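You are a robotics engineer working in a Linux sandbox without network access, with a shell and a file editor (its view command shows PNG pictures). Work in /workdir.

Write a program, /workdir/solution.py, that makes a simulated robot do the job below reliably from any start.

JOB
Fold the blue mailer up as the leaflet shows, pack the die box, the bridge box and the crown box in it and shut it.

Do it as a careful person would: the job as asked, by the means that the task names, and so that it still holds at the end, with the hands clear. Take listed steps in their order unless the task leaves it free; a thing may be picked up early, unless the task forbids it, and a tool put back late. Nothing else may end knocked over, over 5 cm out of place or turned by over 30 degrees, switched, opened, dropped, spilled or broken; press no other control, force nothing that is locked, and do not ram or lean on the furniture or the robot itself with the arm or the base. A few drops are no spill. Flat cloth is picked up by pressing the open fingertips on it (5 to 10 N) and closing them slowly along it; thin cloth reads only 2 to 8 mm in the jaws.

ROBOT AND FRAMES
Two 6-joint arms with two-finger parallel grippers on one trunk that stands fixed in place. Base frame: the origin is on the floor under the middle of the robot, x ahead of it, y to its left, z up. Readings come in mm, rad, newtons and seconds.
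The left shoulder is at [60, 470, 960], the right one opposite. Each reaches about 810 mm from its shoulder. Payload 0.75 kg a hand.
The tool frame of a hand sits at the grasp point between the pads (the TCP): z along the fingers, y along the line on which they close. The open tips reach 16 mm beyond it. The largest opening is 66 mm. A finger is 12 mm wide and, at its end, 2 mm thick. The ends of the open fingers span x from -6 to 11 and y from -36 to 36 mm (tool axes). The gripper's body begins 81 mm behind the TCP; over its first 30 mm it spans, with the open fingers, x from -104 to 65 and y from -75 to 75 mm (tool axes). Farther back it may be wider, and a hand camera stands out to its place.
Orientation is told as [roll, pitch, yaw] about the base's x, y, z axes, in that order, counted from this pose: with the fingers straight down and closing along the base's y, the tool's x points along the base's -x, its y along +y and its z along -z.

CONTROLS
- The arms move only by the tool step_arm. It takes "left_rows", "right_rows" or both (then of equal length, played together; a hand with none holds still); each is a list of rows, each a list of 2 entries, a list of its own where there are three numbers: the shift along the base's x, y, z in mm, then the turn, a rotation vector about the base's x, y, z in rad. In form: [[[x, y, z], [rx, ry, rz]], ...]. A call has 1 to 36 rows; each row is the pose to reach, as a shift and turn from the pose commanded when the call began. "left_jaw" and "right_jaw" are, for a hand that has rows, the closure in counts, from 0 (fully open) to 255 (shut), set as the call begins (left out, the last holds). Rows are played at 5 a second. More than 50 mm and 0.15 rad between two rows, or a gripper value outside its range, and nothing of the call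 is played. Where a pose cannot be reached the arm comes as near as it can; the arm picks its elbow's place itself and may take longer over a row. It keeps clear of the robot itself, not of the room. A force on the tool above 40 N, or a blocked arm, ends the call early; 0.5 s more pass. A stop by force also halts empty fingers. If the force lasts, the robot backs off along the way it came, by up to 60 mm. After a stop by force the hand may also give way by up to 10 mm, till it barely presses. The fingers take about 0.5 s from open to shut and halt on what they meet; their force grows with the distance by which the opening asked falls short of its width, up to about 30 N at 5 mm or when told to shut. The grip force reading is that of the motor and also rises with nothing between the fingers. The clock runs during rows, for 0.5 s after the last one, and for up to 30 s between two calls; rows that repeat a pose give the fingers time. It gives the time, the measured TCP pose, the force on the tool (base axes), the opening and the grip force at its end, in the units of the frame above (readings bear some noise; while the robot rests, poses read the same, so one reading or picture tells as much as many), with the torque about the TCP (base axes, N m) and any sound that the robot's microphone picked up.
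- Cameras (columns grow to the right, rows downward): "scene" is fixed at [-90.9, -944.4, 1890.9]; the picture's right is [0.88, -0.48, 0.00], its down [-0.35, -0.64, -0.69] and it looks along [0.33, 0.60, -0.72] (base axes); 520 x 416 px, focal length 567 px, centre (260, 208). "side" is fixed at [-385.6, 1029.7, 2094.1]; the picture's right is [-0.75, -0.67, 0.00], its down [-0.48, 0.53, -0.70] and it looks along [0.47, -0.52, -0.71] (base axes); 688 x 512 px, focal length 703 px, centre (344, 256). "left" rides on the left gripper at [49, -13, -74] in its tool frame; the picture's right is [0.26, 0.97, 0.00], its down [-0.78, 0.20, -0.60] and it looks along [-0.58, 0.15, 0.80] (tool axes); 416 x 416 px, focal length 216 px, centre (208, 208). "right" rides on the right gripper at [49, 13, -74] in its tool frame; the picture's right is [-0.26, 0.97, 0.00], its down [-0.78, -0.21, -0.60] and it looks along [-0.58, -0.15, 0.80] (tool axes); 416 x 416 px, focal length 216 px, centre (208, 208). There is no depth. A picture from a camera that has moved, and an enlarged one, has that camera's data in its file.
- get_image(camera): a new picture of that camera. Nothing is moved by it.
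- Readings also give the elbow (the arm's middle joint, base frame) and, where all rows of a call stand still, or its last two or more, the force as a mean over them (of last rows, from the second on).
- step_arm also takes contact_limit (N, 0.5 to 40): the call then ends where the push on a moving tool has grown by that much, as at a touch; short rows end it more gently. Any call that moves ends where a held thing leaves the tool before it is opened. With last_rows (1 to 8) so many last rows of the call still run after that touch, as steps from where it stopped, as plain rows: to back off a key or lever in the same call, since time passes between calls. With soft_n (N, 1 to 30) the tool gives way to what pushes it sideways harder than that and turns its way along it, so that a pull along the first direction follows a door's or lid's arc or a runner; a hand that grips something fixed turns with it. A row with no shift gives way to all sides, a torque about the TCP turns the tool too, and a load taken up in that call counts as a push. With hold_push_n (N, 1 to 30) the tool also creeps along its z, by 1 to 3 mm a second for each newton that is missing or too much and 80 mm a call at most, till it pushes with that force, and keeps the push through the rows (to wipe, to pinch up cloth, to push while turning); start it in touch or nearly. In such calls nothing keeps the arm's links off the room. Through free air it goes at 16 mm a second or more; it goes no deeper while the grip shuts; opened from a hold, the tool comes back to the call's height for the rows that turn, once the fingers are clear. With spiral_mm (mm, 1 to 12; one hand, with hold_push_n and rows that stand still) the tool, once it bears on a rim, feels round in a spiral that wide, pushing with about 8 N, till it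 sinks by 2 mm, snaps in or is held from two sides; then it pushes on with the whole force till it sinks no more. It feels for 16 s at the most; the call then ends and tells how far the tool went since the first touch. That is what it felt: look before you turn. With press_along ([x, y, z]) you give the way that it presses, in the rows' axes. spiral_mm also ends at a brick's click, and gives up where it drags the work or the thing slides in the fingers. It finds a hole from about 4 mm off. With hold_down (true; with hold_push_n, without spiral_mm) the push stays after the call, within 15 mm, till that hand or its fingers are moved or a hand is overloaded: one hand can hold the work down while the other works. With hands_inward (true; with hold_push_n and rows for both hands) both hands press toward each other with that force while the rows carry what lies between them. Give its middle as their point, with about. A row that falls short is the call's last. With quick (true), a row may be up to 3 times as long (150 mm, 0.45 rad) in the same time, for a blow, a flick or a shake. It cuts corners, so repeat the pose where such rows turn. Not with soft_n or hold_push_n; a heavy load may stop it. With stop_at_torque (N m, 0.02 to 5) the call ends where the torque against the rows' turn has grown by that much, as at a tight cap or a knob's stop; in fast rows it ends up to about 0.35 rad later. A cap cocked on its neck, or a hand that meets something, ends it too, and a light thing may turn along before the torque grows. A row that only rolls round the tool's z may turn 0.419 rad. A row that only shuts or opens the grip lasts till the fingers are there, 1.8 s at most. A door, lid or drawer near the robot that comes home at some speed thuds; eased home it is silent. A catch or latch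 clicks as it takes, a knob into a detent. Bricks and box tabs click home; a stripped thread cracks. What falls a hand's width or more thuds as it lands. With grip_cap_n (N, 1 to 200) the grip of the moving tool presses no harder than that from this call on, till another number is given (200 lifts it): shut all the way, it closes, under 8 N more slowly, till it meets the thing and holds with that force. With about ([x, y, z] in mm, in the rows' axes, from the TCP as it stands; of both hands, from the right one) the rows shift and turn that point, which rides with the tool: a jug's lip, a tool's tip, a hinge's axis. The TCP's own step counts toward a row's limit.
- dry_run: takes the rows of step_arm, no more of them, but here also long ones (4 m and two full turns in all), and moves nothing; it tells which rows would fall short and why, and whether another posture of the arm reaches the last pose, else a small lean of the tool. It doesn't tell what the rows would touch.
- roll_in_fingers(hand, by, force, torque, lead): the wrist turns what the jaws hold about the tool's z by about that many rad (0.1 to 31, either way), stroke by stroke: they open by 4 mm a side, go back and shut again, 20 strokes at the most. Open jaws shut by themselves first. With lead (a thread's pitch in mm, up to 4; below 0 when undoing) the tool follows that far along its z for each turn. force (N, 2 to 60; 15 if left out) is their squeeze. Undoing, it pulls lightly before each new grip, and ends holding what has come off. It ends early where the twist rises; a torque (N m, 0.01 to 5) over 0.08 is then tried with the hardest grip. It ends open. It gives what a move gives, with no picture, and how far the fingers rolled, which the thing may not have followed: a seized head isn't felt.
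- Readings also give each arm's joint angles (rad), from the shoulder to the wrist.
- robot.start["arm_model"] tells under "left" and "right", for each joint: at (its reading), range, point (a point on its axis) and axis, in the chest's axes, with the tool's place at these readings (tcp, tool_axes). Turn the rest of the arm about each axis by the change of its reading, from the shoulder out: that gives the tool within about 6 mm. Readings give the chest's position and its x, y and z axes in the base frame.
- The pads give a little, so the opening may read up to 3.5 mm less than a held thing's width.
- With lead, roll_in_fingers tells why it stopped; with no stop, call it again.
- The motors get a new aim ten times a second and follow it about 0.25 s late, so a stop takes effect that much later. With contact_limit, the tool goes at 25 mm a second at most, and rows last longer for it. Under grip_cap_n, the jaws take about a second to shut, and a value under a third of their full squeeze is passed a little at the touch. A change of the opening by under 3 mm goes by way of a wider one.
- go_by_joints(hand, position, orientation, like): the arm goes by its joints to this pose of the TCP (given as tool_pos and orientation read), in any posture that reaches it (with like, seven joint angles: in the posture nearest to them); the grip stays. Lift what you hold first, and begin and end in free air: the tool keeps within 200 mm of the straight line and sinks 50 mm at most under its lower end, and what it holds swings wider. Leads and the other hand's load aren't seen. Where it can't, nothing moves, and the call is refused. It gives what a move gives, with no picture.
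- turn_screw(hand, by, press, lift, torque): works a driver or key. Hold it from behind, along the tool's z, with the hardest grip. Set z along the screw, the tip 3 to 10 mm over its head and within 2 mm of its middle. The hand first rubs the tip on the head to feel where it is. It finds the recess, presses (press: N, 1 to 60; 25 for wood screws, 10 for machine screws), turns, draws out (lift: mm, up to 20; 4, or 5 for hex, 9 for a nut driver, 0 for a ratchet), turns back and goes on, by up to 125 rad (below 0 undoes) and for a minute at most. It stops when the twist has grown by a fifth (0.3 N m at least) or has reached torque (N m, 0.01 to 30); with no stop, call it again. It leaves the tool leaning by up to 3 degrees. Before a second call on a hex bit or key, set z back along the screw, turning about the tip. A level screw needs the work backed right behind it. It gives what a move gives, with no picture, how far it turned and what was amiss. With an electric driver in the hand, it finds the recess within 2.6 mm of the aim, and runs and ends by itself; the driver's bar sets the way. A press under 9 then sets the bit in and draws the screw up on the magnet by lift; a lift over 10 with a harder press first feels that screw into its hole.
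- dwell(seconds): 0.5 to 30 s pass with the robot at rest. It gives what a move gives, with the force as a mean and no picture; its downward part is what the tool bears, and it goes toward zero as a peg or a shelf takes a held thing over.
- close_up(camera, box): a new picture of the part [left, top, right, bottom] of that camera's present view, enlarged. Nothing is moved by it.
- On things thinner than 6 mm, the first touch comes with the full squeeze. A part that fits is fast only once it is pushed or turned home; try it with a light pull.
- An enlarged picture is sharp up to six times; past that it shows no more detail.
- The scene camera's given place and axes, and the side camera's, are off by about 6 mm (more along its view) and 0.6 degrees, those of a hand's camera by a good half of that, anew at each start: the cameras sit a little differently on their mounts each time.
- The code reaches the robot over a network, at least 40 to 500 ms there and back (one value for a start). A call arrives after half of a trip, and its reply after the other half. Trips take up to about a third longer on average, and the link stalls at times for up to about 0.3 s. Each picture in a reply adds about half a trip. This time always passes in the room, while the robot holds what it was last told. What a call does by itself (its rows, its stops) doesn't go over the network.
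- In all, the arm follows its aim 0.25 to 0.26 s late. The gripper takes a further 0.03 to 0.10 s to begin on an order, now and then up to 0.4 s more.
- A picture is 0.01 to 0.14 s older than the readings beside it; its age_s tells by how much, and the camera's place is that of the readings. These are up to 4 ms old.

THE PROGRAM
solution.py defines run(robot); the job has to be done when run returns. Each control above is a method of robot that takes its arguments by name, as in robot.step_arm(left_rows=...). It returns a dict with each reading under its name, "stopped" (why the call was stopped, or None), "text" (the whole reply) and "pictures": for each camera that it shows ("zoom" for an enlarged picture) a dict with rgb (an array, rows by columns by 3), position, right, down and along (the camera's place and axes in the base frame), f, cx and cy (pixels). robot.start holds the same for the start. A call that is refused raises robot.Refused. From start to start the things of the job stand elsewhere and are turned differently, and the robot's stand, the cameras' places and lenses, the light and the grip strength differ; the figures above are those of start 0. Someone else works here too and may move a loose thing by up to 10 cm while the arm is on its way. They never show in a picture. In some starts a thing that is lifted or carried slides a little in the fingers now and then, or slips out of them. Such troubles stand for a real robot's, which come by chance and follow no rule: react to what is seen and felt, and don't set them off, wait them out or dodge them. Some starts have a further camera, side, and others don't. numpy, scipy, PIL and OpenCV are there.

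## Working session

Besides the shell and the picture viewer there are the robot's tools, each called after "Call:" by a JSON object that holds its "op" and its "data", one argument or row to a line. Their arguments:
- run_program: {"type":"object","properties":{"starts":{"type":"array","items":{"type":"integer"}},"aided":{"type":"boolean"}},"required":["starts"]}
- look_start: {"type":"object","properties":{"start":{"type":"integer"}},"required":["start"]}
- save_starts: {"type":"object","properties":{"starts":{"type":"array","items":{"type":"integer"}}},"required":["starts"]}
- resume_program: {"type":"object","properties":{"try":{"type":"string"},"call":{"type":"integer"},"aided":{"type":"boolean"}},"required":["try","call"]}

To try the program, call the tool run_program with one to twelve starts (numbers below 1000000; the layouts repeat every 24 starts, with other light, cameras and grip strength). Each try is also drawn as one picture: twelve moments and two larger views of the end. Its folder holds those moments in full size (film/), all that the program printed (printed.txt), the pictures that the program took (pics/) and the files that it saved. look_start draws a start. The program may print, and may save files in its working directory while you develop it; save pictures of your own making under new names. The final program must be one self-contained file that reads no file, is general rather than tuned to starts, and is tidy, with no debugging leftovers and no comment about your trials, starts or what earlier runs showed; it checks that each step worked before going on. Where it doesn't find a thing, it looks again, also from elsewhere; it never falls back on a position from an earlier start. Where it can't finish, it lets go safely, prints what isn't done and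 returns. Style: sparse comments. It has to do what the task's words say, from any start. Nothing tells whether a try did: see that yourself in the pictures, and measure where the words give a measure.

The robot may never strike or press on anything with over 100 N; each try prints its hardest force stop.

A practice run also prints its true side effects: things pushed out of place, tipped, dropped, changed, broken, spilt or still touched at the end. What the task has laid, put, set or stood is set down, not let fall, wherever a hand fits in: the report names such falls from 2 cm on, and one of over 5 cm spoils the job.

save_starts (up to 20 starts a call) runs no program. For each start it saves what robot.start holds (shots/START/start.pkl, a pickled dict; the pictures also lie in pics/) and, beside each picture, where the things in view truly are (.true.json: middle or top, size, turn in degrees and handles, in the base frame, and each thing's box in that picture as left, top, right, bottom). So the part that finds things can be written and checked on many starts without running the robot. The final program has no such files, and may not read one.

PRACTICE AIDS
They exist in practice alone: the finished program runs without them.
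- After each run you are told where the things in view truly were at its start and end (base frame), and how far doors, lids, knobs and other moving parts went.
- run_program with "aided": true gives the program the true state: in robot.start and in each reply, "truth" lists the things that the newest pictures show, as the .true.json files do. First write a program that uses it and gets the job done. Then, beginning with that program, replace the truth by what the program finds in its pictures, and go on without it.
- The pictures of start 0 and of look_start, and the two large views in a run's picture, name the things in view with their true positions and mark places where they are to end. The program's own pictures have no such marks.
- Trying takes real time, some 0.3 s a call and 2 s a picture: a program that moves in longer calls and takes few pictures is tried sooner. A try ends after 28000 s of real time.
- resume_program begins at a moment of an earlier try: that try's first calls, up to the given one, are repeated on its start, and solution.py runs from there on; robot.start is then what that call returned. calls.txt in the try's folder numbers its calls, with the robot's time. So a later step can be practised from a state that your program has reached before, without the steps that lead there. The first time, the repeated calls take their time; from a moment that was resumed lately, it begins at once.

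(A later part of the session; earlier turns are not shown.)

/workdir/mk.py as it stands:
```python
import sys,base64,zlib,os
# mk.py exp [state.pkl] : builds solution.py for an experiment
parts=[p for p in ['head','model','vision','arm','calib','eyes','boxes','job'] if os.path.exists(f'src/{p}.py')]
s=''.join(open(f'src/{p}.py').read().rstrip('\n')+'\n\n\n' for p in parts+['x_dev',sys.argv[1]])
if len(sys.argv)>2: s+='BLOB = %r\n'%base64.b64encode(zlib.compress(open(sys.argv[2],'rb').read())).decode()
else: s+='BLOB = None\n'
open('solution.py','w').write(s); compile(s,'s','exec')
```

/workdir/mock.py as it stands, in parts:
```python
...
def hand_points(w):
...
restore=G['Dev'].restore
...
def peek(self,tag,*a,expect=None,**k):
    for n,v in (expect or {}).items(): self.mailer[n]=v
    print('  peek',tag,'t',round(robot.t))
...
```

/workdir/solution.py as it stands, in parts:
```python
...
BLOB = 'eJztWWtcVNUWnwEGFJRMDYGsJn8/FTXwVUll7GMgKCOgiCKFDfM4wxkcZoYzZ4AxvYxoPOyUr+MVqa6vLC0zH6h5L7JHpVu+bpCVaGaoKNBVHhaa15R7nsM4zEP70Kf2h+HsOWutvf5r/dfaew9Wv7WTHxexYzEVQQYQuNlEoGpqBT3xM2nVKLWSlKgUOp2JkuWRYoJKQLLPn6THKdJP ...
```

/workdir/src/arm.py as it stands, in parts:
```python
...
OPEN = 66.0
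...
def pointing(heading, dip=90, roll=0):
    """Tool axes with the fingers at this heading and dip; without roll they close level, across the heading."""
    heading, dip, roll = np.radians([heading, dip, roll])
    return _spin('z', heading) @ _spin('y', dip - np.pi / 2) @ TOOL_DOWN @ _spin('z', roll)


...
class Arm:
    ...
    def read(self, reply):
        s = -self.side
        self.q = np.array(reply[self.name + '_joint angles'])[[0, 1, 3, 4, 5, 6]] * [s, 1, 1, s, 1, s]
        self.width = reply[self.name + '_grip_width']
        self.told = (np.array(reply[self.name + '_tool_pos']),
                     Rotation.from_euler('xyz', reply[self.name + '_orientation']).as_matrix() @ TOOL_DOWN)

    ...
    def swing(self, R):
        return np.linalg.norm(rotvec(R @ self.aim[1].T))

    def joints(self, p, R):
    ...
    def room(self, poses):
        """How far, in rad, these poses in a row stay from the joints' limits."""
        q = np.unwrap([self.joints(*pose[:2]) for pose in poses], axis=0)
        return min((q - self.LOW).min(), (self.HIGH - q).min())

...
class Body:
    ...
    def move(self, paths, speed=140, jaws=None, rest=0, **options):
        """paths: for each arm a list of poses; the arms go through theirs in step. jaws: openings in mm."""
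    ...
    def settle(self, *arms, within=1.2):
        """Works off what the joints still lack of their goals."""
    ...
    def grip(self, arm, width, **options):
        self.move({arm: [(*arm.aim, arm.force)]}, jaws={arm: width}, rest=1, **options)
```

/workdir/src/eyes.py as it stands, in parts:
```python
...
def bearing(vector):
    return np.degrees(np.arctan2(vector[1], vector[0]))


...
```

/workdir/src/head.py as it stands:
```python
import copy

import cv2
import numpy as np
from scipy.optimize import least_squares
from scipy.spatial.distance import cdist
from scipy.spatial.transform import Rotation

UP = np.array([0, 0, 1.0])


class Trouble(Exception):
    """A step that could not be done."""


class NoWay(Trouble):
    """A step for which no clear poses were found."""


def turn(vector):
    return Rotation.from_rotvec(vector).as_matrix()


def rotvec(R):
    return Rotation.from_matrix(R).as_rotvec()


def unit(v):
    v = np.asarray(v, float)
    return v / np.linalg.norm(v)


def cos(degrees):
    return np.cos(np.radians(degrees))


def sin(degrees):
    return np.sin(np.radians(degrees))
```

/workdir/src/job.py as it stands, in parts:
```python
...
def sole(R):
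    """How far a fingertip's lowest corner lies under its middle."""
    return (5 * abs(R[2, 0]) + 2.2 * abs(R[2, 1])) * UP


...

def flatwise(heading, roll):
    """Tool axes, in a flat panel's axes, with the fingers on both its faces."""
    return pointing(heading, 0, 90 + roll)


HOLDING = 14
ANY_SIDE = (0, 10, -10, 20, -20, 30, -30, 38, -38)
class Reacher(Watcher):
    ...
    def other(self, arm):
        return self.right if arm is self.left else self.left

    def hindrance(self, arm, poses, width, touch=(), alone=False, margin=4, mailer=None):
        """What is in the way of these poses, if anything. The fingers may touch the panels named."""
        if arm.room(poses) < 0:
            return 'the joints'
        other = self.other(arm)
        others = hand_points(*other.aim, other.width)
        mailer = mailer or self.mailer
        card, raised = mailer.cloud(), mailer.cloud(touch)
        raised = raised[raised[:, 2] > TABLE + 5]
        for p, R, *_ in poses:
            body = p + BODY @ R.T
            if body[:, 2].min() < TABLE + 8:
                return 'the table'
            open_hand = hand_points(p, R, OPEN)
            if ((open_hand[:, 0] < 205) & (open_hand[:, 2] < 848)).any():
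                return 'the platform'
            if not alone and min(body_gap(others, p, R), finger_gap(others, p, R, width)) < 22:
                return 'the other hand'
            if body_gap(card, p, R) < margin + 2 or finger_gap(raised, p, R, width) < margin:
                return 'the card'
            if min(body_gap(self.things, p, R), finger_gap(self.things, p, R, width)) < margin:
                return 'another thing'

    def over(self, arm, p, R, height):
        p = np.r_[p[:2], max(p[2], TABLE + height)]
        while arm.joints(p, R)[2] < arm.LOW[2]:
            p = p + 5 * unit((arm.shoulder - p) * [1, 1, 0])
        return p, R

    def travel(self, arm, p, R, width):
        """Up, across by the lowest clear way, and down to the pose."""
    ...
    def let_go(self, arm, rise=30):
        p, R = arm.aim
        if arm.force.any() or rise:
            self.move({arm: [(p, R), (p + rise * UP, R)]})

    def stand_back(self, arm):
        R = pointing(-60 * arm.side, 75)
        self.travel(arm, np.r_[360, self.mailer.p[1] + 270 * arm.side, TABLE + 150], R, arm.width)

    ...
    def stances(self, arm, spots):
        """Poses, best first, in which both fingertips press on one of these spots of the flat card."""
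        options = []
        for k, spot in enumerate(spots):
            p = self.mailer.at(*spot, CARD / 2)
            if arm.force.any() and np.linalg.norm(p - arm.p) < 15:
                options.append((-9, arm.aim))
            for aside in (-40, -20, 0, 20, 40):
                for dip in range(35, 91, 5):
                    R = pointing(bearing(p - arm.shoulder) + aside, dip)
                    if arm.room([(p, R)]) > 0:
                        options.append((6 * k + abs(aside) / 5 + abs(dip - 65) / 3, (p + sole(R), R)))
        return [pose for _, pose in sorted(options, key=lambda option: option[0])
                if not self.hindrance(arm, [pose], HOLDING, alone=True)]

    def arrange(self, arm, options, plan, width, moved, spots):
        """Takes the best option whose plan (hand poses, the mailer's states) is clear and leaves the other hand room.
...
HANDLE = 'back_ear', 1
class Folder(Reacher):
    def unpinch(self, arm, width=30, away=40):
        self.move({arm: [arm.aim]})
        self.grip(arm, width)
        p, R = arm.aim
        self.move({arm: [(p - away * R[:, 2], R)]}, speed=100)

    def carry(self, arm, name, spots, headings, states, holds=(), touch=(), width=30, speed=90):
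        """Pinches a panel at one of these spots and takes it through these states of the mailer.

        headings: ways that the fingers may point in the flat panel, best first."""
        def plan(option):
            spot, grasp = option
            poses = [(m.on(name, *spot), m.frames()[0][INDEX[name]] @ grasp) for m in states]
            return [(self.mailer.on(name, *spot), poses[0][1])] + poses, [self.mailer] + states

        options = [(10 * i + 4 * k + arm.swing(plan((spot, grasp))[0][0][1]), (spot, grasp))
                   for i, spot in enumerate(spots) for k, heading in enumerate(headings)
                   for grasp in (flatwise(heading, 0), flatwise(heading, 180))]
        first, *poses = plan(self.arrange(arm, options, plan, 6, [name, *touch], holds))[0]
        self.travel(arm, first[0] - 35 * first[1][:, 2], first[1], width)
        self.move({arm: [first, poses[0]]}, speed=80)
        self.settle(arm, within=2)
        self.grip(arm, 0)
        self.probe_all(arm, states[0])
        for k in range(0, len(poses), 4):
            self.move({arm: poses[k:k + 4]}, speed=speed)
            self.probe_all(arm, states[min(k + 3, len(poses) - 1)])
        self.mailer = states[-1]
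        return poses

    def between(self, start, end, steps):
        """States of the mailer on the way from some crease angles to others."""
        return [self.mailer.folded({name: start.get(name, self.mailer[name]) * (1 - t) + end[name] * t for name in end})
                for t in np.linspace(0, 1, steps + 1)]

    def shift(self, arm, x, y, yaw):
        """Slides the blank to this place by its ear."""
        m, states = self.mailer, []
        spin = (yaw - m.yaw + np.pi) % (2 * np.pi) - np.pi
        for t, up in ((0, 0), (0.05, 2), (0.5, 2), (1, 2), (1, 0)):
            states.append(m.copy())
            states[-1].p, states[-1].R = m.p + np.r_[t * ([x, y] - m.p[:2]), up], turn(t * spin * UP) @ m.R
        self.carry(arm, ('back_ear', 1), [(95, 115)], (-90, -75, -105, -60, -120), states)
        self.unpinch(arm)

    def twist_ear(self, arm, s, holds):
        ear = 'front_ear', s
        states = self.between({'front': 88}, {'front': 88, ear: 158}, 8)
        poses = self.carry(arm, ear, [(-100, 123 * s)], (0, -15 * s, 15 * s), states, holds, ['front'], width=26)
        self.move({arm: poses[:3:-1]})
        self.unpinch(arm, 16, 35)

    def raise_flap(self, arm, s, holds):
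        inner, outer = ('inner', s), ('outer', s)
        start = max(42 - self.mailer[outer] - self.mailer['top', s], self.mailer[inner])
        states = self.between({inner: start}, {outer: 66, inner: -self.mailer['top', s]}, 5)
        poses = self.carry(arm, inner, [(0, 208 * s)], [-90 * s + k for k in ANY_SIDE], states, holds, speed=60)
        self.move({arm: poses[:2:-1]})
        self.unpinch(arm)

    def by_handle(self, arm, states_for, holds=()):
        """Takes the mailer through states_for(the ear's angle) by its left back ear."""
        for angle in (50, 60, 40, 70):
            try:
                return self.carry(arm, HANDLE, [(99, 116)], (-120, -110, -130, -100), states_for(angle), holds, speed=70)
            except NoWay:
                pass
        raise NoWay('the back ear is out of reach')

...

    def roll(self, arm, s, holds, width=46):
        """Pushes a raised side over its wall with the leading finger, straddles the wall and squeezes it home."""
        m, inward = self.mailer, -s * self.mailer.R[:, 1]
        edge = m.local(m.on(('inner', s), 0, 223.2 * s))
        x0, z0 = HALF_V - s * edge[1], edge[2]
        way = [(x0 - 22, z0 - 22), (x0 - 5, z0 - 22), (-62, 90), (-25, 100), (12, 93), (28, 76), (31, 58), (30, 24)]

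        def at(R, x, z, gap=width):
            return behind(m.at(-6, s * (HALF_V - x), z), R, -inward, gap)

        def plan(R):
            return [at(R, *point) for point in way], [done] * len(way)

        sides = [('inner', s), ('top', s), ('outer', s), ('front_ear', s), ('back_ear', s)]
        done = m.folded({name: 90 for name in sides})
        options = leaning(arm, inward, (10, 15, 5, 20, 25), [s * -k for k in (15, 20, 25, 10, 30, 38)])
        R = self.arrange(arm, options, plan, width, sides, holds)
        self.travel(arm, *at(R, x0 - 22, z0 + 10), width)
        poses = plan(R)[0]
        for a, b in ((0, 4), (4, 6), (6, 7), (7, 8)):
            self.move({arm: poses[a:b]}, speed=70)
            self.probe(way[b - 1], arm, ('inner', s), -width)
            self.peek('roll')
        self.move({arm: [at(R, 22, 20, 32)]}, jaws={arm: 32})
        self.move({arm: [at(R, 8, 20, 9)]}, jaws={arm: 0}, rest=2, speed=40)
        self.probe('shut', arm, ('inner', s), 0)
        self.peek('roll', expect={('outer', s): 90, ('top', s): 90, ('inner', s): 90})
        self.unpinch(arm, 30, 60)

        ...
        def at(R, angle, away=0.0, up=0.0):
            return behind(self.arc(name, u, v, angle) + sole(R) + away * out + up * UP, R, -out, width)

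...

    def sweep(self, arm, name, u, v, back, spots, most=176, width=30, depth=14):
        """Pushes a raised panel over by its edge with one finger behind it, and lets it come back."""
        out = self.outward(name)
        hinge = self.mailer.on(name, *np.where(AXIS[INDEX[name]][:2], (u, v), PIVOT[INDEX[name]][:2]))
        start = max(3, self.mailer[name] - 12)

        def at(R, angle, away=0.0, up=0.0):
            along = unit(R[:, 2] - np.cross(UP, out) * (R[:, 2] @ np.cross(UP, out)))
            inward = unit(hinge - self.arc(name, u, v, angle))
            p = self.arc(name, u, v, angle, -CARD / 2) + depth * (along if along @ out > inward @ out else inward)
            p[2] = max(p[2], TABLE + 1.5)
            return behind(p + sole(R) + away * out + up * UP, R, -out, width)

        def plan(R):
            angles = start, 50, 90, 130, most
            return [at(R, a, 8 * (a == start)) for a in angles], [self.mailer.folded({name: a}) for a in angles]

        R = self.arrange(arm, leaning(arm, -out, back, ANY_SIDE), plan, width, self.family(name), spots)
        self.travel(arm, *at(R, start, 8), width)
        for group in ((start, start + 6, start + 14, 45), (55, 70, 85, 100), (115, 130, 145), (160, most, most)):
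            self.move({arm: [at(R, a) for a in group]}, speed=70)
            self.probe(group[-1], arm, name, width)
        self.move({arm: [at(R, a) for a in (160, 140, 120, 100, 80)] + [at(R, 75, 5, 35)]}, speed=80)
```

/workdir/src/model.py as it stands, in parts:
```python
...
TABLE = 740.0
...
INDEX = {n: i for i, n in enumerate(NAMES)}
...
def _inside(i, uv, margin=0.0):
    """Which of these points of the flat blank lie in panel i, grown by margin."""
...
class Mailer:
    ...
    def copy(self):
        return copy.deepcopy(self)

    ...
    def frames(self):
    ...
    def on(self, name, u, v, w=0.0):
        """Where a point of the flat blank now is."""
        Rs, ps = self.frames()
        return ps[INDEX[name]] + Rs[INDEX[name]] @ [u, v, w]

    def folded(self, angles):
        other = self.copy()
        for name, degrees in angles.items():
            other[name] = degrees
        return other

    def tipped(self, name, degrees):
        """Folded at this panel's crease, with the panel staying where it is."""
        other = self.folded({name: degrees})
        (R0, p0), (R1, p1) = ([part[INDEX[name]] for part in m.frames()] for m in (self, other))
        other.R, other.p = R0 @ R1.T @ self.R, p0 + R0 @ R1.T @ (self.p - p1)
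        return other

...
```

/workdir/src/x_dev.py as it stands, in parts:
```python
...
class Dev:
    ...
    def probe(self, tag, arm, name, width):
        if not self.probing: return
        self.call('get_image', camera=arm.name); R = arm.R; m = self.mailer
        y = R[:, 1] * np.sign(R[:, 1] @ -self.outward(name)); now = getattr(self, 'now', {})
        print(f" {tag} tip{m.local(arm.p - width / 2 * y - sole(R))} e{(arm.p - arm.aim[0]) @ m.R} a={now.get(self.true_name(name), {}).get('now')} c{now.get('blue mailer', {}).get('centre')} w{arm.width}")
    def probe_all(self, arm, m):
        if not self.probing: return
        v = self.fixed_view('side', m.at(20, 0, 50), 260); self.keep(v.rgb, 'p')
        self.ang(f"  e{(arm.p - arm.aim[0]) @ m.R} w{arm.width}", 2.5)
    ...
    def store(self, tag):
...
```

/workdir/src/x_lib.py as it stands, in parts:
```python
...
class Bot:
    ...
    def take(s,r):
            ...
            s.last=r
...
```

Call:
{"op": "resume_program", "data": {
  "try": "039_start22",
  "call": 113,
  "aided": true
}}

```text
start 22: the program crashed; ended at 227 s after 17 calls; force stops 0; side effects: case mailer front is still touched; picture: runs/041_start22/film.png
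truly, at the start (base frame, mm): blue mailer middle [374.0, 163.0, 741.0], turned -80.0 degrees; die box middle [587.0, -188.0, 755.0], turned -87.0 degrees; blue mailer inside top [378.0, 164.0, 743.0], turned -80.0 degrees; bridge box middle [502.0, -183.0, 754.0], turned -94.0 degrees; crown box middle [422.0, -178.0, 754.0], turned -100.0 degrees; blue mailer front wall middle [286.0, 148.0, 741.0], turned to 0.0 degrees (shut 90.0, open 0.0); blue mailer right front ear middle [306.0, 40.0, 741.0], turned to -0.0 degrees (shut 90.0, open 0.0); blue mailer right outer wall middle [395.0, 44.0, 741.0], turned to -0.0 degrees (shut 90.0, open 0.0); blue mailer right wall top middle [401.0, 9.0, 741.0], turned to 0.0 degrees (shut 90.0, open 0.0); blue mailer back wall middle [461.0, 179.0, 741.0], turned to 0.0 degrees (shut 90.0, open 0.0); blue mailer left front ear middle [268.0, 256.0, 741.0], turned to -0.0 degrees (shut 90.0, open 0.0); blue mailer right back ear middle [479.0, 70.0, 741.0], turned to 0.0 degrees (shut 90.0, open 0.0); blue mailer left outer wall middle [353.0, 282.0, 741.0], turned to -0.0 degrees (shut 90.0, open 0.0); blue mailer right inner wall middle [407.0, -26.0, 741.0], turned to 0.0 degrees (shut 90.0, open 0.0); blue mailer left wall top middle [346.0, 318.0, 741.0], turned to 0.0 degrees (shut 90.0, open 0.0); blue mailer left back ear middle [441.0, 287.0, 741.0], turned to 0.0 degrees (shut 90.0, open 0.0)
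truly, at the end (base frame, mm): blue mailer middle [389.0, 182.0, 742.0], turned -99.0 degrees; die box middle [587.0, -188.0, 755.0], turned -87.0 degrees; blue mailer inside top [393.0, 182.0, 743.0], turned -99.0 degrees; bridge box middle [502.0, -183.0, 754.0], turned -94.0 degrees; crown box middle [422.0, -178.0, 754.0], turned -100.0 degrees; blue mailer front wall middle [302.0, 196.0, 741.0], turned to 0.2 degrees (shut 90.0, open 0.0); blue mailer right front ear middle [285.0, 87.0, 742.0], turned to 0.2 degrees (shut 90.0, open 0.0); blue mailer left back ear middle [491.0, 262.0, 765.0], turned to 66.0 degrees (shut 90.0, open 0.0); blue mailer left lid wing middle [580.0, 254.0, 742.0], turned to 0.1 degrees (shut 90.0, open 0.0); blue mailer right outer wall middle [370.0, 63.0, 742.0], turned to 0.8 degrees (shut 90.0, open 0.0); blue mailer left outer wall middle [408.0, 302.0, 742.0], turned to 0.4 degrees (shut 90.0, open 0.0); blue mailer left wall top middle [414.0, 337.0, 742.0], turned to 0.0 degrees (shut 90.0, open 0.0); blue mailer right wall top middle [365.0, 27.0, 743.0], turned to 0.9 degrees (shut 90.0, open 0.0); blue mailer left inner wall middle [420.0, 372.0, 742.0], turned to 0.0 degrees (shut 90.0, open 0.0); blue mailer back wall middle [477.0, 168.0, 742.0], turned to -0.5 degrees (shut 90.0, open 0.0); blue mailer lid middle [564.0, 154.0, 742.0], turned to 0.3 degrees (shut 90.0, open 0.0)
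truly, parts that move: blue mailer front wall turns from 90 (shut) to 0 (open) degrees: 0 at the start, 0 to 39.1 on the way, 0.2 at the end; blue mailer right front ear turns from 90 (shut) to 0 (open) degrees: -0 at the start, -0 to 0.2 on the way, 0.2 at the end; blue mailer right outer wall turns from 90 (shut) to 0 (open) degrees: -0 at the start, -0 to 0.8 on the way, 0.8 at the end; blue mailer right wall top turns from 90 (shut) to 0 (open) degrees: 0 at the start, 0 to 1 on the way, 0.9 at the end; blue mailer back wall turns from 90 (shut) to 0 (open) degrees: 0 at the start, -0.5 to 1.6 on the way, -0.5 at the end; blue mailer left front ear turns from 90 (shut) to 0 (open) degrees: -0 at the start, -0 to -0 on the way, 0 at the end; blue mailer right back ear turns from 90 (shut) to 0 (open) degrees: 0 at the start, 0 to 0.4 on the way, 0.4 at the end; blue mailer left outer wall turns from 90 (shut) to 0 (open) degrees: -0 at the start, -0 to 0.4 on the way, 0.4 at the end
     left z[-0.5, -0.56, -0.66]>[-0.5, -0.56, -0.66] x[ 0.9 -0.3 -0.4] other at[-95.  -50.    3.6] z[-0.08, 0.42, -0.91] gap 26
     e[-0.7  0.7  0.9] w1.8 [389.0, 182.0, 742.0] -99.0 0 lbe=50
     e[-0.3  1.3 -1.1] w1.8 [376.0, 185.0, 778.0] -99.0 40 fw=39 lbe=50
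     e[-1.6  2.  -1. ] w1.8 [388.0, 183.0, 754.0] -99.0 12 fw=12 lbe=50
     e[-0.7  1.1  0.7] w1.8 [389.0, 182.0, 742.0] -99.0 0 lbe=50
Traceback (most recent call last):
  File "solution.py", line 1283, in run
    b.break_front(L); b.let_go(R, 50); b.peek('tip', expect={'front': 25, HANDLE: 86}); b.store('tipped')
    ~~~~~~~~~~~~~^^^
  File "solution.py", line 1080, in break_front
    self.unpinch(arm)
    ~~~~~~~~~~~~^^^^^
  File "solution.py", line 1009, in unpinch
    self.move({arm: [(p - away * R[:, 2], R)]}, speed=100)
    ~~~~~~~~~^^^^^^^^^^^^^^^^^^^^^^^^^^^^^^^^^^^^^^^^^^^^^
  File "solution.py", line 610, in move
    self.play(poses, options)
    ~~~~~~~~~^^^^^^^^^^^^^^^^
  File "solution.py", line 633, in play
    raise Trouble(f"a move was cut short: {reply['stopped'] or short[0]}")
<run_path>.Trouble: a move was cut short: left hand out of reach, approached as far as the arm can
```

```bash
cd /workdir; python - <<'E'
s=open('/workdir/src/job.py').read()
s=s.replace("""    def unpinch(self, arm, width=30, away=40):
        self.move({arm: [arm.aim]})
        self.grip(arm, width)
        p, R = arm.aim
        self.move({arm: [(p - away * R[:, 2], R)]}, speed=100)
""","""    def unpinch(self, arm, width=30, away=30):
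        self.grip(arm, width)
        p, R = arm.aim
        self.move({arm: [self.over(arm, p - away * R[:, 2], R, p[2] - TABLE + 0.8 * away)]}, speed=100)
""")
s=s.replace("self.travel(arm, first[0] - 35 * first[1][:, 2], first[1], width)","self.travel(arm, *self.over(arm, first[0] - 30 * first[1][:, 2], first[1], 0), width)")
s=s.replace("while arm.joints(p, R)[2] < arm.LOW[2]:","while arm.joints(p, R)[2] < arm.LOW[2] + 0.05:")
open('/workdir/src/job.py','w').write(s)
E
python mk.py e13 runs/039_start22/state_shifted.pkl; python mock.py 2>&1 | grep -v '  left z\|peek' | cut -c1-160 | tail -30
```

```text
   MOCK call 161 right body on table 733
   MOCK call 183 right platform [327.  49. 722.]
   MOCK call 183 right body on table 742
   MOCK call 184 hands 21 apart
```

```bash
cd /workdir; python - <<'E'
s=open('/workdir/src/job.py').read()
s=s.replace("""            open_hand = hand_points(p, R, OPEN)
            if ((open_hand[:, 0] < 205) & (open_hand[:, 2] < 848)).any():
""","""            if on_platform(p, R):
""")
s=s.replace("def flatwise(",'''def on_platform(p, R):
    points = hand_points(p, R, OPEN)
    return ((points[:, 0] < 205) & (points[:, 2] < 848)).any()


def flatwise(''')
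s=s.replace("if arm.room([(p, R)]) > 0:","if arm.room([(p, R)]) > 0 and not on_platform(p - 30 * UP, R):")
open('/workdir/src/job.py','w').write(s)
E
python mk.py e13 runs/039_start22/state_shifted.pkl; python mock.py 2>&1 | grep -v '  left z\|peek' | cut -c1-160 | tail -30
```

```text
   MOCK call 161 right body on table 733
   MOCK call 183 right body on table 735
```

Call:
{"op": "resume_program", "data": {
  "try": "039_start22",
  "call": 113,
  "aided": true
}}

```text
start 22: the program ran to its end; ended at 267 s after 40 calls; force stops 0; side effects: case mailer right inner is still touched; picture: runs/042_start22/film.png
truly, at the start (base frame, mm): blue mailer middle [374.0, 163.0, 741.0], turned -80.0 degrees; die box middle [587.0, -188.0, 755.0], turned -87.0 degrees; blue mailer inside top [378.0, 164.0, 743.0], turned -80.0 degrees; bridge box middle [502.0, -183.0, 754.0], turned -94.0 degrees; crown box middle [422.0, -178.0, 754.0], turned -100.0 degrees; blue mailer front wall middle [286.0, 148.0, 741.0], turned to 0.0 degrees (shut 90.0, open 0.0); blue mailer right front ear middle [306.0, 40.0, 741.0], turned to -0.0 degrees (shut 90.0, open 0.0); blue mailer right outer wall middle [395.0, 44.0, 741.0], turned to -0.0 degrees (shut 90.0, open 0.0); blue mailer right wall top middle [401.0, 9.0, 741.0], turned to 0.0 degrees (shut 90.0, open 0.0); blue mailer back wall middle [461.0, 179.0, 741.0], turned to 0.0 degrees (shut 90.0, open 0.0); blue mailer left front ear middle [268.0, 256.0, 741.0], turned to -0.0 degrees (shut 90.0, open 0.0); blue mailer right back ear middle [479.0, 70.0, 741.0], turned to 0.0 degrees (shut 90.0, open 0.0); blue mailer left outer wall middle [353.0, 282.0, 741.0], turned to -0.0 degrees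 (shut 90.0, open 0.0); blue mailer right inner wall middle [407.0, -26.0, 741.0], turned to 0.0 degrees (shut 90.0, open 0.0); blue mailer left wall top middle [346.0, 318.0, 741.0], turned to 0.0 degrees (shut 90.0, open 0.0); blue mailer left back ear middle [441.0, 287.0, 741.0], turned to 0.0 degrees (shut 90.0, open 0.0)
truly, at the end (base frame, mm): blue mailer middle [390.0, 183.0, 742.0], turned -100.0 degrees; die box middle [587.0, -188.0, 755.0], turned -87.0 degrees; blue mailer inside top [394.0, 182.0, 743.0], turned -100.0 degrees; bridge box middle [502.0, -183.0, 754.0], turned -94.0 degrees; crown box middle [422.0, -178.0, 754.0], turned -100.0 degrees; blue mailer right inner wall middle [357.0, -6.0, 741.0], turned to 0.2 degrees (shut 90.0, open 0.0); blue mailer right wall top middle [363.0, 28.0, 741.0], turned to -0.1 degrees (shut 90.0, open 0.0); blue mailer right outer wall middle [369.0, 64.0, 742.0], turned to -0.0 degrees (shut 90.0, open 0.0); blue mailer front wall middle [302.0, 198.0, 742.0], turned to 0.0 degrees (shut 90.0, open 0.0); blue mailer right back ear middle [457.0, 60.0, 742.0], turned to 0.4 degrees (shut 90.0, open 0.0); blue mailer left front ear middle [322.0, 306.0, 742.0], turned to 0.0 degrees (shut 90.0, open 0.0); blue mailer right front ear middle [285.0, 90.0, 742.0], turned to 0.2 degrees (shut 90.0, open 0.0); blue mailer left outer wall middle [410.0, 302.0, 742.0], turned to 0.0 degrees (shut 90.0, open 0.0); blue mailer left wall top middle [417.0, 337.0, 742.0], turned to -0.0 degrees (shut 90.0, open 0.0); blue mailer left back ear middle [491.0, 253.0, 767.0], turned to 85.6 degrees (shut 90.0, open 0.0); blue mailer back wall middle [478.0, 168.0, 742.0], turned to -0.0 degrees (shut 90.0, open 0.0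)
truly, parts that move: blue mailer front wall turns from 90 (shut) to 0 (open) degrees: 0 at the start, 0 to 0.2 on the way, 0 at the end; blue mailer right front ear turns from 90 (shut) to 0 (open) degrees: -0 at the start, -0 to 0.2 on the way, 0.2 at the end; blue mailer right outer wall turns from 90 (shut) to 0 (open) degrees: -0 at the start, -0 to 0.2 on the way, -0 at the end; blue mailer right wall top turns from 90 (shut) to 0 (open) degrees: 0 at the start, -0.1 to 1 on the way, -0.1 at the end; blue mailer back wall turns from 90 (shut) to 0 (open) degrees: 0 at the start, -0.1 to 0 on the way, -0 at the end; blue mailer left front ear turns from 90 (shut) to 0 (open) degrees: -0 at the start, -0 to -0 on the way, 0 at the end; blue mailer right back ear turns from 90 (shut) to 0 (open) degrees: 0 at the start, 0 to 0.4 on the way, 0.4 at the end; blue mailer left outer wall turns from 90 (shut) to 0 (open) degrees: -0 at the start, -0 to -0 on the way, 0 at the end
     left z[-0.5, -0.56, -0.66]>[-0.5, -0.56, -0.66] x[ 0.9 -0.3 -0.4] other at[-95.  -50.    3.6] z[-0.08, 0.42, -0.91] gap 26
     e[-0.3  0.2 -0.4] w0.0 [389.0, 183.0, 742.0] -99.0 0 lbe=86
     e[-0.2  0.7 -0.9] w0.0 [389.0, 183.0, 742.0] -99.0 0 lbe=86
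     e[-0.6  1.2 -1.3] w0.0 [389.0, 183.0, 742.0] -99.0 0 lbe=86
     e[ 1.1  0.6 -2.5] w0.0 [389.0, 183.0, 742.0] -99.0 0 lbe=86
   tip [390.0, 184.0, 742.0] -100.0 0 lbe=86
== state tipped after call 136, t 230
     left z[0.08, -0.5, -0.86]>[0.08, -0.5, -0.86] x[ 0.   0.9 -0.5] other at[  -0.  -195.     3.6] z[0.16, 0.39, -0.91] gap 73
 45 tip[-102.9   30.7   29.4] e[-0.6  0.7 -1.6] a=0.0 c[390.0, 183.0, 742.0] w30.0
 100 tip[-49.7  30.9  50.8] e[-0.5  0.8  0.3] a=0.0 c[390.0, 183.0, 742.0] w30.0
 145 tip[-15.4  30.8  31.3] e[0.2 0.7 0.8] a=0.0 c[390.0, 183.0, 742.0] w30.0
 176 tip[-6. 30.  5.] e[-0.3 -0.  -0.1] a=0.0 c[390.0, 183.0, 742.0] w30.0
   sweep [390.0, 183.0, 742.0] -100.0 0 lbe=86
== state front after call 153, t 265
```

```bash
cd /workdir; python - <<'E'
s=open('/workdir/src/job.py').read()
a=s.index("        def plan(option):\n            spot, grasp"); b=s.index("        for k in range(0, len(poses), 4):")
s=s[:a]+'''        def plan(option):
            spot, grasp = option
            poses = [(m.on(name, *spot), m.frames()[0][INDEX[name]] @ grasp) for m in states]
            line = spot - np.arange(60)[:, None] * grasp[:2, 2]
            depth = _inside(INDEX[name], line).sum()
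            edge, R = self.mailer.on(name, *line[depth - 1]), poses[0][1]
            return [(edge + k * R[:, 2], R) for k in (-9, 0.6 * depth)] + poses, [self.mailer] * 2 + states

        options = [(10 * i + 4 * k + arm.swing(plan((spot, grasp))[0][0][1]), (spot, grasp))
                   for i, spot in enumerate(spots) for k, heading in enumerate(headings)
                   for grasp in (flatwise(heading, 0), flatwise(heading, 180))]
        before, first, *poses = plan(self.arrange(arm, options, plan, 6, [name, *touch], holds))[0]
        self.travel(arm, *before, width)
        self.move({arm: [first, poses[0]]}, speed=70)
        self.settle(arm, within=2)
        self.grip(arm, 0)
        if arm.width < 0.7:
            raise Trouble(f'the pinch missed the {name}')
'''+s[b:]
s=s.replace("touch=(), width=30, speed=90):","touch=(), width=36, speed=90):")
open('/workdir/src/job.py','w').write(s)
E
python mk.py e13 runs/039_start22/state_shifted.pkl; sed -i 's/s.w\[n\]=float(np.interp(k\[n+._jaw.\],\[0,40,80,160,200,240,255\],\[66,56,45,25,14,4,0\]))/s.w[n]=float(np.interp(k[n+"_jaw"],[0,40,80,160,200,240,255],[66,56,45,25,14,4,1.8]))/' mock.py; python mock.py 2>&1 | cut -c1-160 | tail -30
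```

```text
     left z[-0.34, -0.6, -0.72]>[-0.34, -0.6, -0.72] x[-0.9  0.2  0.3] other at[-95.  -50.    3.6] z[-0.08, 0.42, -0.91] gap 26
  peek tip t 24
     left z[0.07, -0.62, -0.78]>[0.07, -0.62, -0.78] x[-0.1 -0.8  0.6] other at[ 45. -60.   4.] z[0.02, 0.5, -0.87] gap 43
  peek sweep t 44
     left z[0.03, 0.0, -1.0]>[0.03, 0.0, -1.0] x[ 0. -1.  0.] other at[  10.  -195.     3.6] z[0.17, 0.39, -0.91] gap 88
  peek twist t 70
     left z[0.03, -0.26, -0.97]>[0.13, 0.24, -0.96] x[ 0.   1.  -0.3] other at[  10.  -195.     5.3] z[-0.22, 0.73, -0.64] gap 41
  peek twist t 98
     left z[-0.34, -0.61, -0.72]>[-0.34, -0.61, -0.72] x[-0.9  0.2  0.3] other at[  15.  -125.     4.4] z[0.01, 0.57, -0.82] gap 22
   MOCK call 161 right body on table 733
  peek tip t 132
     left z[0.18, 0.17, -0.97]>[0.18, 0.17, -0.97] x[-1.   0.  -0.2] other at[ -20.  -195.     5.3] z[0.01, 0.77, -0.64] gap 37
  peek sweep t 151
   MOCK call 183 right body on table 735
  peek end t 157
```

Call:
{"op": "resume_program", "data": {
  "try": "039_start22",
  "call": 113,
  "aided": true
}}

```text
start 22: the program ran to its end; ended at 252 s after 35 calls; force stops 0; side effects: case mailer right inner is still touched; picture: runs/043_start22/film.png
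truly, at the start (base frame, mm): blue mailer middle [374.0, 163.0, 741.0], turned -80.0 degrees; die box middle [587.0, -188.0, 755.0], turned -87.0 degrees; blue mailer inside top [378.0, 164.0, 743.0], turned -80.0 degrees; bridge box middle [502.0, -183.0, 754.0], turned -94.0 degrees; crown box middle [422.0, -178.0, 754.0], turned -100.0 degrees; blue mailer front wall middle [286.0, 148.0, 741.0], turned to 0.0 degrees (shut 90.0, open 0.0); blue mailer right front ear middle [306.0, 40.0, 741.0], turned to -0.0 degrees (shut 90.0, open 0.0); blue mailer right outer wall middle [395.0, 44.0, 741.0], turned to -0.0 degrees (shut 90.0, open 0.0); blue mailer right wall top middle [401.0, 9.0, 741.0], turned to 0.0 degrees (shut 90.0, open 0.0); blue mailer back wall middle [461.0, 179.0, 741.0], turned to 0.0 degrees (shut 90.0, open 0.0); blue mailer left front ear middle [268.0, 256.0, 741.0], turned to -0.0 degrees (shut 90.0, open 0.0); blue mailer right back ear middle [479.0, 70.0, 741.0], turned to 0.0 degrees (shut 90.0, open 0.0); blue mailer left outer wall middle [353.0, 282.0, 741.0], turned to -0.0 degrees (shut 90.0, open 0.0); blue mailer right inner wall middle [407.0, -26.0, 741.0], turned to 0.0 degrees (shut 90.0, open 0.0); blue mailer left wall top middle [346.0, 318.0, 741.0], turned to 0.0 degrees (shut 90.0, open 0.0); blue mailer left back ear middle [441.0, 287.0, 741.0], turned to 0.0 degrees (shut 90.0, open 0.0)
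truly, at the end (base frame, mm): blue mailer middle [402.0, 180.0, 742.0], turned -103.0 degrees; die box middle [587.0, -188.0, 755.0], turned -87.0 degrees; blue mailer inside top [406.0, 179.0, 743.0], turned -103.0 degrees; bridge box middle [502.0, -183.0, 754.0], turned -94.0 degrees; crown box middle [422.0, -178.0, 754.0], turned -100.0 degrees; blue mailer right inner wall middle [360.0, -8.0, 741.0], turned to 0.3 degrees (shut 90.0, open 0.0); blue mailer right wall top middle [368.0, 26.0, 741.0], turned to -0.3 degrees (shut 90.0, open 0.0); blue mailer right outer wall middle [375.0, 61.0, 742.0], turned to -0.0 degrees (shut 90.0, open 0.0); blue mailer front wall middle [316.0, 199.0, 749.0], turned to 14.2 degrees (shut 90.0, open 0.0); blue mailer left front ear middle [341.0, 306.0, 749.0], turned to 0.0 degrees (shut 90.0, open 0.0); blue mailer right front ear middle [293.0, 91.0, 749.0], turned to 0.2 degrees (shut 90.0, open 0.0); blue mailer right back ear middle [463.0, 53.0, 742.0], turned to 0.4 degrees (shut 90.0, open 0.0); blue mailer left outer wall middle [428.0, 298.0, 742.0], turned to 0.1 degrees (shut 90.0, open 0.0); blue mailer left wall top middle [436.0, 333.0, 742.0], turned to -0.0 degrees (shut 90.0, open 0.0); blue mailer left back ear middle [508.0, 253.0, 764.0], turned to 66.2 degrees (shut 90.0, open 0.0); blue mailer left inner wall middle [444.0, 367.0, 742.0], turned to -0.0 degrees (shut 90.0, open 0.0)
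truly, parts that move: blue mailer front wall turns from 90 (shut) to 0 (open) degrees: 0 at the start, 0 to 40.1 on the way, 14.2 at the end; blue mailer right front ear turns from 90 (shut) to 0 (open) degrees: -0 at the start, -0 to 0.2 on the way, 0.2 at the end; blue mailer right outer wall turns from 90 (shut) to 0 (open) degrees: -0 at the start, -0.1 to 0.8 on the way, -0 at the end; blue mailer right wall top turns from 90 (shut) to 0 (open) degrees: 0 at the start, -0.3 to 1 on the way, -0.3 at the end; blue mailer back wall turns from 90 (shut) to 0 (open) degrees: 0 at the start, -0.3 to 0.4 on the way, -0 at the end; blue mailer left front ear turns from 90 (shut) to 0 (open) degrees: -0 at the start, -0 to -0 on the way, 0 at the end; blue mailer right back ear turns from 90 (shut) to 0 (open) degrees: 0 at the start, 0 to 0.4 on the way, 0.4 at the end; blue mailer left outer wall turns from 90 (shut) to 0 (open) degrees: -0 at the start, -0 to 0.4 on the way, 0.1 at the end
     left z[-0.34, -0.6, -0.72]>[-0.34, -0.6, -0.72] x[-0.9  0.2  0.3] other at[-95.  -50.    3.6] z[-0.08, 0.42, -0.91] gap 26
     e[ 0.3  0.4 -0.7] w2.0 [375.0, 186.0, 779.0] -99.0 41 fw=40 lbe=50
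     e[-1.1  0.9  0.3] w2.0 [387.0, 184.0, 755.0] -99.0 13 fw=13 lbe=50
     e[-1.3  0.7 -0.6] w2.0 [389.0, 183.0, 742.0] -99.0 0 lbe=50
   tip [389.0, 184.0, 742.0] -99.0 0 fw=9 lbe=66
== state tipped after call 132, t 222
     left z[0.07, -0.62, -0.79]>[0.07, -0.62, -0.79] x[-0.1 -0.8  0.6] other at[   0.  -195.     3.6] z[0.17, 0.39, -0.91] gap 73
 45 tip[-107.4   31.2   27.8] e[-5.1  1.  -3.3] a=26.5 c[395.0, 181.0, 743.0] w30.3
 100 tip[-49.8  30.5  50.9] e[-0.7  0.5  0.5] a=14.2 c[402.0, 180.0, 742.0] w29.8
 145 tip[-15.7  30.3  30.9] e[-0.1  0.3  0.5] a=14.2 c[402.0, 180.0, 742.0] w29.8
 176 tip[-5.7 30.6  5.9] e[0.1 0.6 0.9] a=14.2 c[402.0, 180.0, 742.0] w29.8
   sweep [402.0, 180.0, 742.0] -103.0 0 fw=14 lbe=66
== state front after call 148, t 249
```

```bash
cd /workdir
python - <<'E'
s=open('/workdir/src/job.py').read()
s=s.replace('''    def carry(self, arm, name, spots, headings, states, holds=(), touch=(), width=36, speed=90):
        """Pinches a panel at one of these spots and takes it through these states of the mailer.
''','''    def take(self, arm, name, spots, headings, states, holds=(), touch=(), width=36):
        """Pinches a panel at one of these spots; gives the poses that carry it through these states of the mailer.
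''')
a=s.index("        for k in range(0, len(poses), 4):"); b=s.index("    def between(self")
s=s[:a]+'''        return [(*pose, m) for pose, m in zip(poses, states)]

    def carry(self, arm, steps, speed=80):
        self.move({arm: [(p, R) for p, R, _ in steps]}, speed=speed)
        self.mailer = steps[-1][2].copy()
        self.probe_all(arm, self.mailer)

'''+s[b:]
s=s.replace("self.carry(arm, ('back_ear', 1), [(95, 115)], (-90, -75, -105, -60, -120), states)","self.carry(arm, self.take(arm, HANDLE, [(95, 115)], (-90, -75, -105, -60, -120), states))")
s=s.replace("""        poses = self.carry(arm, ear, [(-100, 123 * s)], (0, -15 * s, 15 * s), states, holds, ['front'], width=26)
        self.move({arm: poses[:3:-1]})
""","""        steps = self.take(arm, ear, [(-100, 123 * s)], (0, -15 * s, 15 * s), states, holds, ['front'], width=26)
        self.carry(arm, steps)
        self.carry(arm, steps[:3:-1])
""")
s=s.replace("""        poses = self.carry(arm, inner, [(0, 208 * s)], [-90 * s + k for k in ANY_SIDE], states, holds, speed=60)
        self.move({arm: poses[:2:-1]})
""","""        steps = self.take(arm, inner, [(0, 208 * s)], [-90 * s + k for k in ANY_SIDE], states, holds)
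        self.carry(arm, steps, 60)
        self.carry(arm, steps[:2:-1])
""")
a=s.index("    def by_handle(self"); b=s.index("    def roll(self")
s=s[:a]+'''    def by_handle(self, arm, states_for, tilts, holds):
        """Pinches the left back ear for states_for(the ear's angle, a tilt)."""
        for tilt in tilts:
            for angle in (50, 62, 40):
                try:
                    return self.take(arm, HANDLE, [(99, 116)], (-120, -110, -130, -100), states_for(angle, tilt), holds)
                except NoWay:
                    pass
        raise NoWay('the back ear is out of reach')

    def break_front(self, arm):
        """Tips the blank up over its front wall, which the other hand keeps on the table."""
        def states(ear, most):
            return [self.mailer.folded({HANDLE: ear}).tipped('front', most * t / 4) for t in range(5)]

        steps = self.by_handle(arm, states, (72, 64, 56), [(-100, -55), (-105, -70), (-95, -35)])
        self.carry(arm, steps)
        self.let_go(self.other(arm), 55)
        self.carry(arm, steps[::-1])
        self.unpinch(arm)

    def break_right(self, arm, back):
        """With the back wall raised, tips the blank up over its right side; the table turns the back ear up too."""
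        def states(ear, most):
            raised = self.between({HANDLE: ear}, {'back': back, HANDLE: ear}, int(back / 16))
            return raised + [raised[-1].folded({('back_ear', -1): max(1.1 * tip, self.mailer['back_ear', -1])})
                             .tipped(('outer', -1), tip) for tip in most * np.arange(1, 5) / 4]

        steps = self.by_handle(arm, states, (60, 53, 46), [(15, -125), (25, -132), (35, -135)])
        self.carry(arm, steps)
        return steps

    def push_ear(self, arm, ear):
        """Pushes a standing back ear round against its wall with the shut fingers."""
        m, s = self.mailer, ear[1]

        def plan(R):
            angles = np.linspace(m[ear] - 18, 170, 7)
            return ([(m.folded({ear: a}).on(ear, 88, 123 * s, -7), R) for a in angles],
                    [m.folded({ear: max(a, m[ear])}) for a in angles])

        ahead = np.degrees(m.yaw)
        options = [(abs(k - 30) + abs(dip - 55), pointing(ahead - s * k, dip, roll))
                   for k in (15, 30, 45, 60) for dip in (45, 55, 65) for roll in (0, 180)]
        poses = plan(self.arrange(arm, options, plan, 0, [ear, 'back'], None))[0]
        self.travel(arm, poses[0][0] - 25 * poses[0][1][:, 2], poses[0][1], 0)
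        self.move({arm: poses + poses[-1:]}, speed=60)
        self.probe_all(arm, m)
        self.move({arm: poses[:2:-1] + [(poses[3][0] - 40 * poses[3][1][:, 2], poses[3][1])]}, speed=90)

'''+s[b:]
s=s.replace("most=176, width=30, depth=14):","most=176, width=30, depth=22):")
s=s.replace("""            for aside in (-40, -20, 0, 20, 40):
                for dip in range(35, 91, 5):
                    R = pointing(bearing(p - arm.shoulder) + aside, dip)
                    if arm.room([(p, R)]) > 0 and not on_platform(p - 30 * UP, R):
                        options.append((6 * k + abs(aside) / 5 + abs(dip - 65) / 3, (p + sole(R), R)))
""","""            for aside, dip, roll in itertools.product((-40, -20, 0, 20, 40), range(35, 91, 5), (0, -70, 70)):
                R = pointing(bearing(p - arm.shoulder) + aside, dip, roll)
                if arm.room([(p, R)]) > 0 and not on_platform(p - 30 * UP, R):
                    rank = 6 * k + abs(aside) / 5 + abs(dip - 65) / 3 + abs(roll) / 7
                    options.append((rank, (p + sole(R) + abs(R[2, 1]) * HOLDING / 2 * UP, R)))
""")
s=s.replace("""        for group in ((start, start + 6, start + 14, 45), (55, 70, 85, 100), (115, 130, 145), (160, most, most)):
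            self.move({arm: [at(R, a) for a in group]}, speed=70)
            self.probe(group[-1], arm, name, width)
        self.move({arm: [at(R, a) for a in (160, 140, 120, 100, 80)] + [at(R, 75, 5, 35)]}, speed=80)
""","""        for group in np.array_split(np.r_[np.arange(start, most, 12), most, most], 3):
            self.move({arm: [at(R, a) for a in group]}, speed=70)
            self.probe(group[-1], arm, name, width)
        self.move({arm: [at(R, a) for a in np.linspace(most, 0.45 * most, 6)] + [at(R, 0.42 * most, 5, 35)]}, speed=80)
""")
s=s.replace("angles = start, 50, 90, 130, most","angles = np.linspace(start, most, 5)")
open('/workdir/src/job.py','w').write(s)
s=open('/workdir/src/head.py').read()
s=s.replace("import copy\n","import copy\nimport itertools\n"); open('/workdir/src/head.py','w').write(s)
E
cat > src/e13.py <<'E'
class X(Dev, Folder): pass
def run(robot):
    b = X.__new__(X).restore(robot, BLOB); L, R = b.arms; er = ('back_ear', -1)
    b.break_front(L); b.peek('tip', expect={'front': 30, HANDLE: 66}); b.store('tipped')
    b.sweep(L, 'front', -121.5, 30, (15, 20, 10, 5), [(45, -60), (40, -75), (0, -195)]); b.peek('sweep', expect={'front': 86})
    b.store('front')
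    if b.mailer['front'] < 60: return
    for s in (1, -1):
        b.twist_ear(L, s, [(10, -195)]); b.peek('twist', expect={('front_ear', s): 78})
    b.store('twisted')
    steps = b.break_right(L, 36); b.carry(L, steps[::-1]); b.unpinch(L); b.peek('tip', expect={er: 30, HANDLE: 60}); b.store('right')
    b.sweep(L, er, 95, -137.3, (10, 5, 0, -10), [(15, -125), (0, -120), (-25, -130), (-20, -195)]); b.peek('sweep', expect={er: 86})
    b.stand_back(R); b.peek('end', expect={('outer', -1): 9}); b.store('ears')
    if hasattr(robot, 'cmd'): rest(b)
def rest(b):
    L, R = b.arms
    b.shift(L, 360, 135, np.radians(-5)); b.peek('shift'); b.store('shifted')
    steps = b.break_right(L, 89); b.let_go(R, 0); b.stand_back(R); b.carry(L, steps[:-6:-1]); b.peek('back', expect={('outer', -1): 27}); b.store('back')
    b.roll(R, -1, None)
E
python mk.py e13 runs/039_start22/state_shifted.pkl; time python mock.py 2>&1 | cut -c1-160 | tail -40
```

```text
  peek sweep t 43
     left z[0.03, 0.0, -1.0]>[0.03, 0.0, -1.0] x[ 0. -1.  0.] other at[  10.  -195.     3.6] z[0.17, 0.39, -0.91] gap 88
  peek twist t 69
     left z[0.03, -0.26, -0.97]>[0.13, 0.24, -0.96] x[ 0.   1.  -0.3] other at[  10.  -195.     5.3] z[-0.22, 0.73, -0.64] gap 41
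  peek twist t 98
     left z[-0.34, -0.6, -0.72]>[0.15, 0.37, -0.92] x[-0.9  0.2  0.3] other at[  15.  -125.     4.4] z[0.01, 0.57, -0.82] gap 22
   MOCK call 155 right body on table 733
   MOCK call 163 left body near ('inner', 1)
   MOCK call 163 left body near ('top', 1)
  peek tip t 129
     left z[0.18, 0.17, -0.97]>[0.18, 0.17, -0.97] x[-1.   0.  -0.2] other at[ -25.  -130.     4.4] z[0.49, 0.31, -0.82] gap 36
   MOCK call 169 hands 22 apart
   MOCK call 173 hands 18 apart
  peek sweep t 150
   MOCK call 174 hands 19 apart
  peek end t 156
  peek shift t 167
       Counter({'the joints': 8}) 0
       Counter({'the joints': 8}) 0
       Counter({'the joints': 8}) 0
       Counter({'the joints': 8}) 0
       Counter({'the joints': 8}) 0
       Counter({'the joints': 8}) 0
       Counter({'the joints': 8}) 0
       Counter({'the joints': 8}) 0
       Counter({'the joints': 7, 'the table': 1}) 0
Traceback (most recent call last):
  File "/workdir/mock.py", line 74, in <module>
    G['run'](robot)
    ~~~~~~~~^^^^^^^
  File "solution.py", line 1323, in run
    if hasattr(robot, 'cmd'): rest(b)
                              ~~~~^^^
  File "solution.py", line 1327, in rest
    steps = b.break_right(L, 89); b.let_go(R, 0); b.stand_back(R); b.carry(L, steps[:-6:-1]); b.peek('back', expect={('outer', -1): 27}); b.store('back')
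  File "solution.py", line 1104, in break_right
    steps = self.by_handle(arm, states, (60, 53, 46), [(15, -125), (25, -132), (35, -135)])
  File "solution.py", line 1084, in by_handle
    raise NoWay('the back ear is out of reach')
sol.NoWay: the back ear is out of reach
real	0m50.489s
user	0m47.649s
sys	0m2.877s
```

```bash
cd /workdir; ls runs | tail -3; python mk.py e13 runs/039_start22/state_shifted.pkl; timeout 300 python mock.py 2>&1 | cut -c1-160 | head -6
```

```text
041_start22
042_start22
043_start22
       Counter({'the joints': 4, None: 4}) 66
       Counter({'the joints': 4, None: 4}) 66
       Counter({'the joints': 4, None: 4}) 66
       Counter({'the joints': 4, None: 4}) 66
       Counter({'the joints': 4, None: 4}) 66
       Counter({'the joints': 4, None: 4}) 66
```

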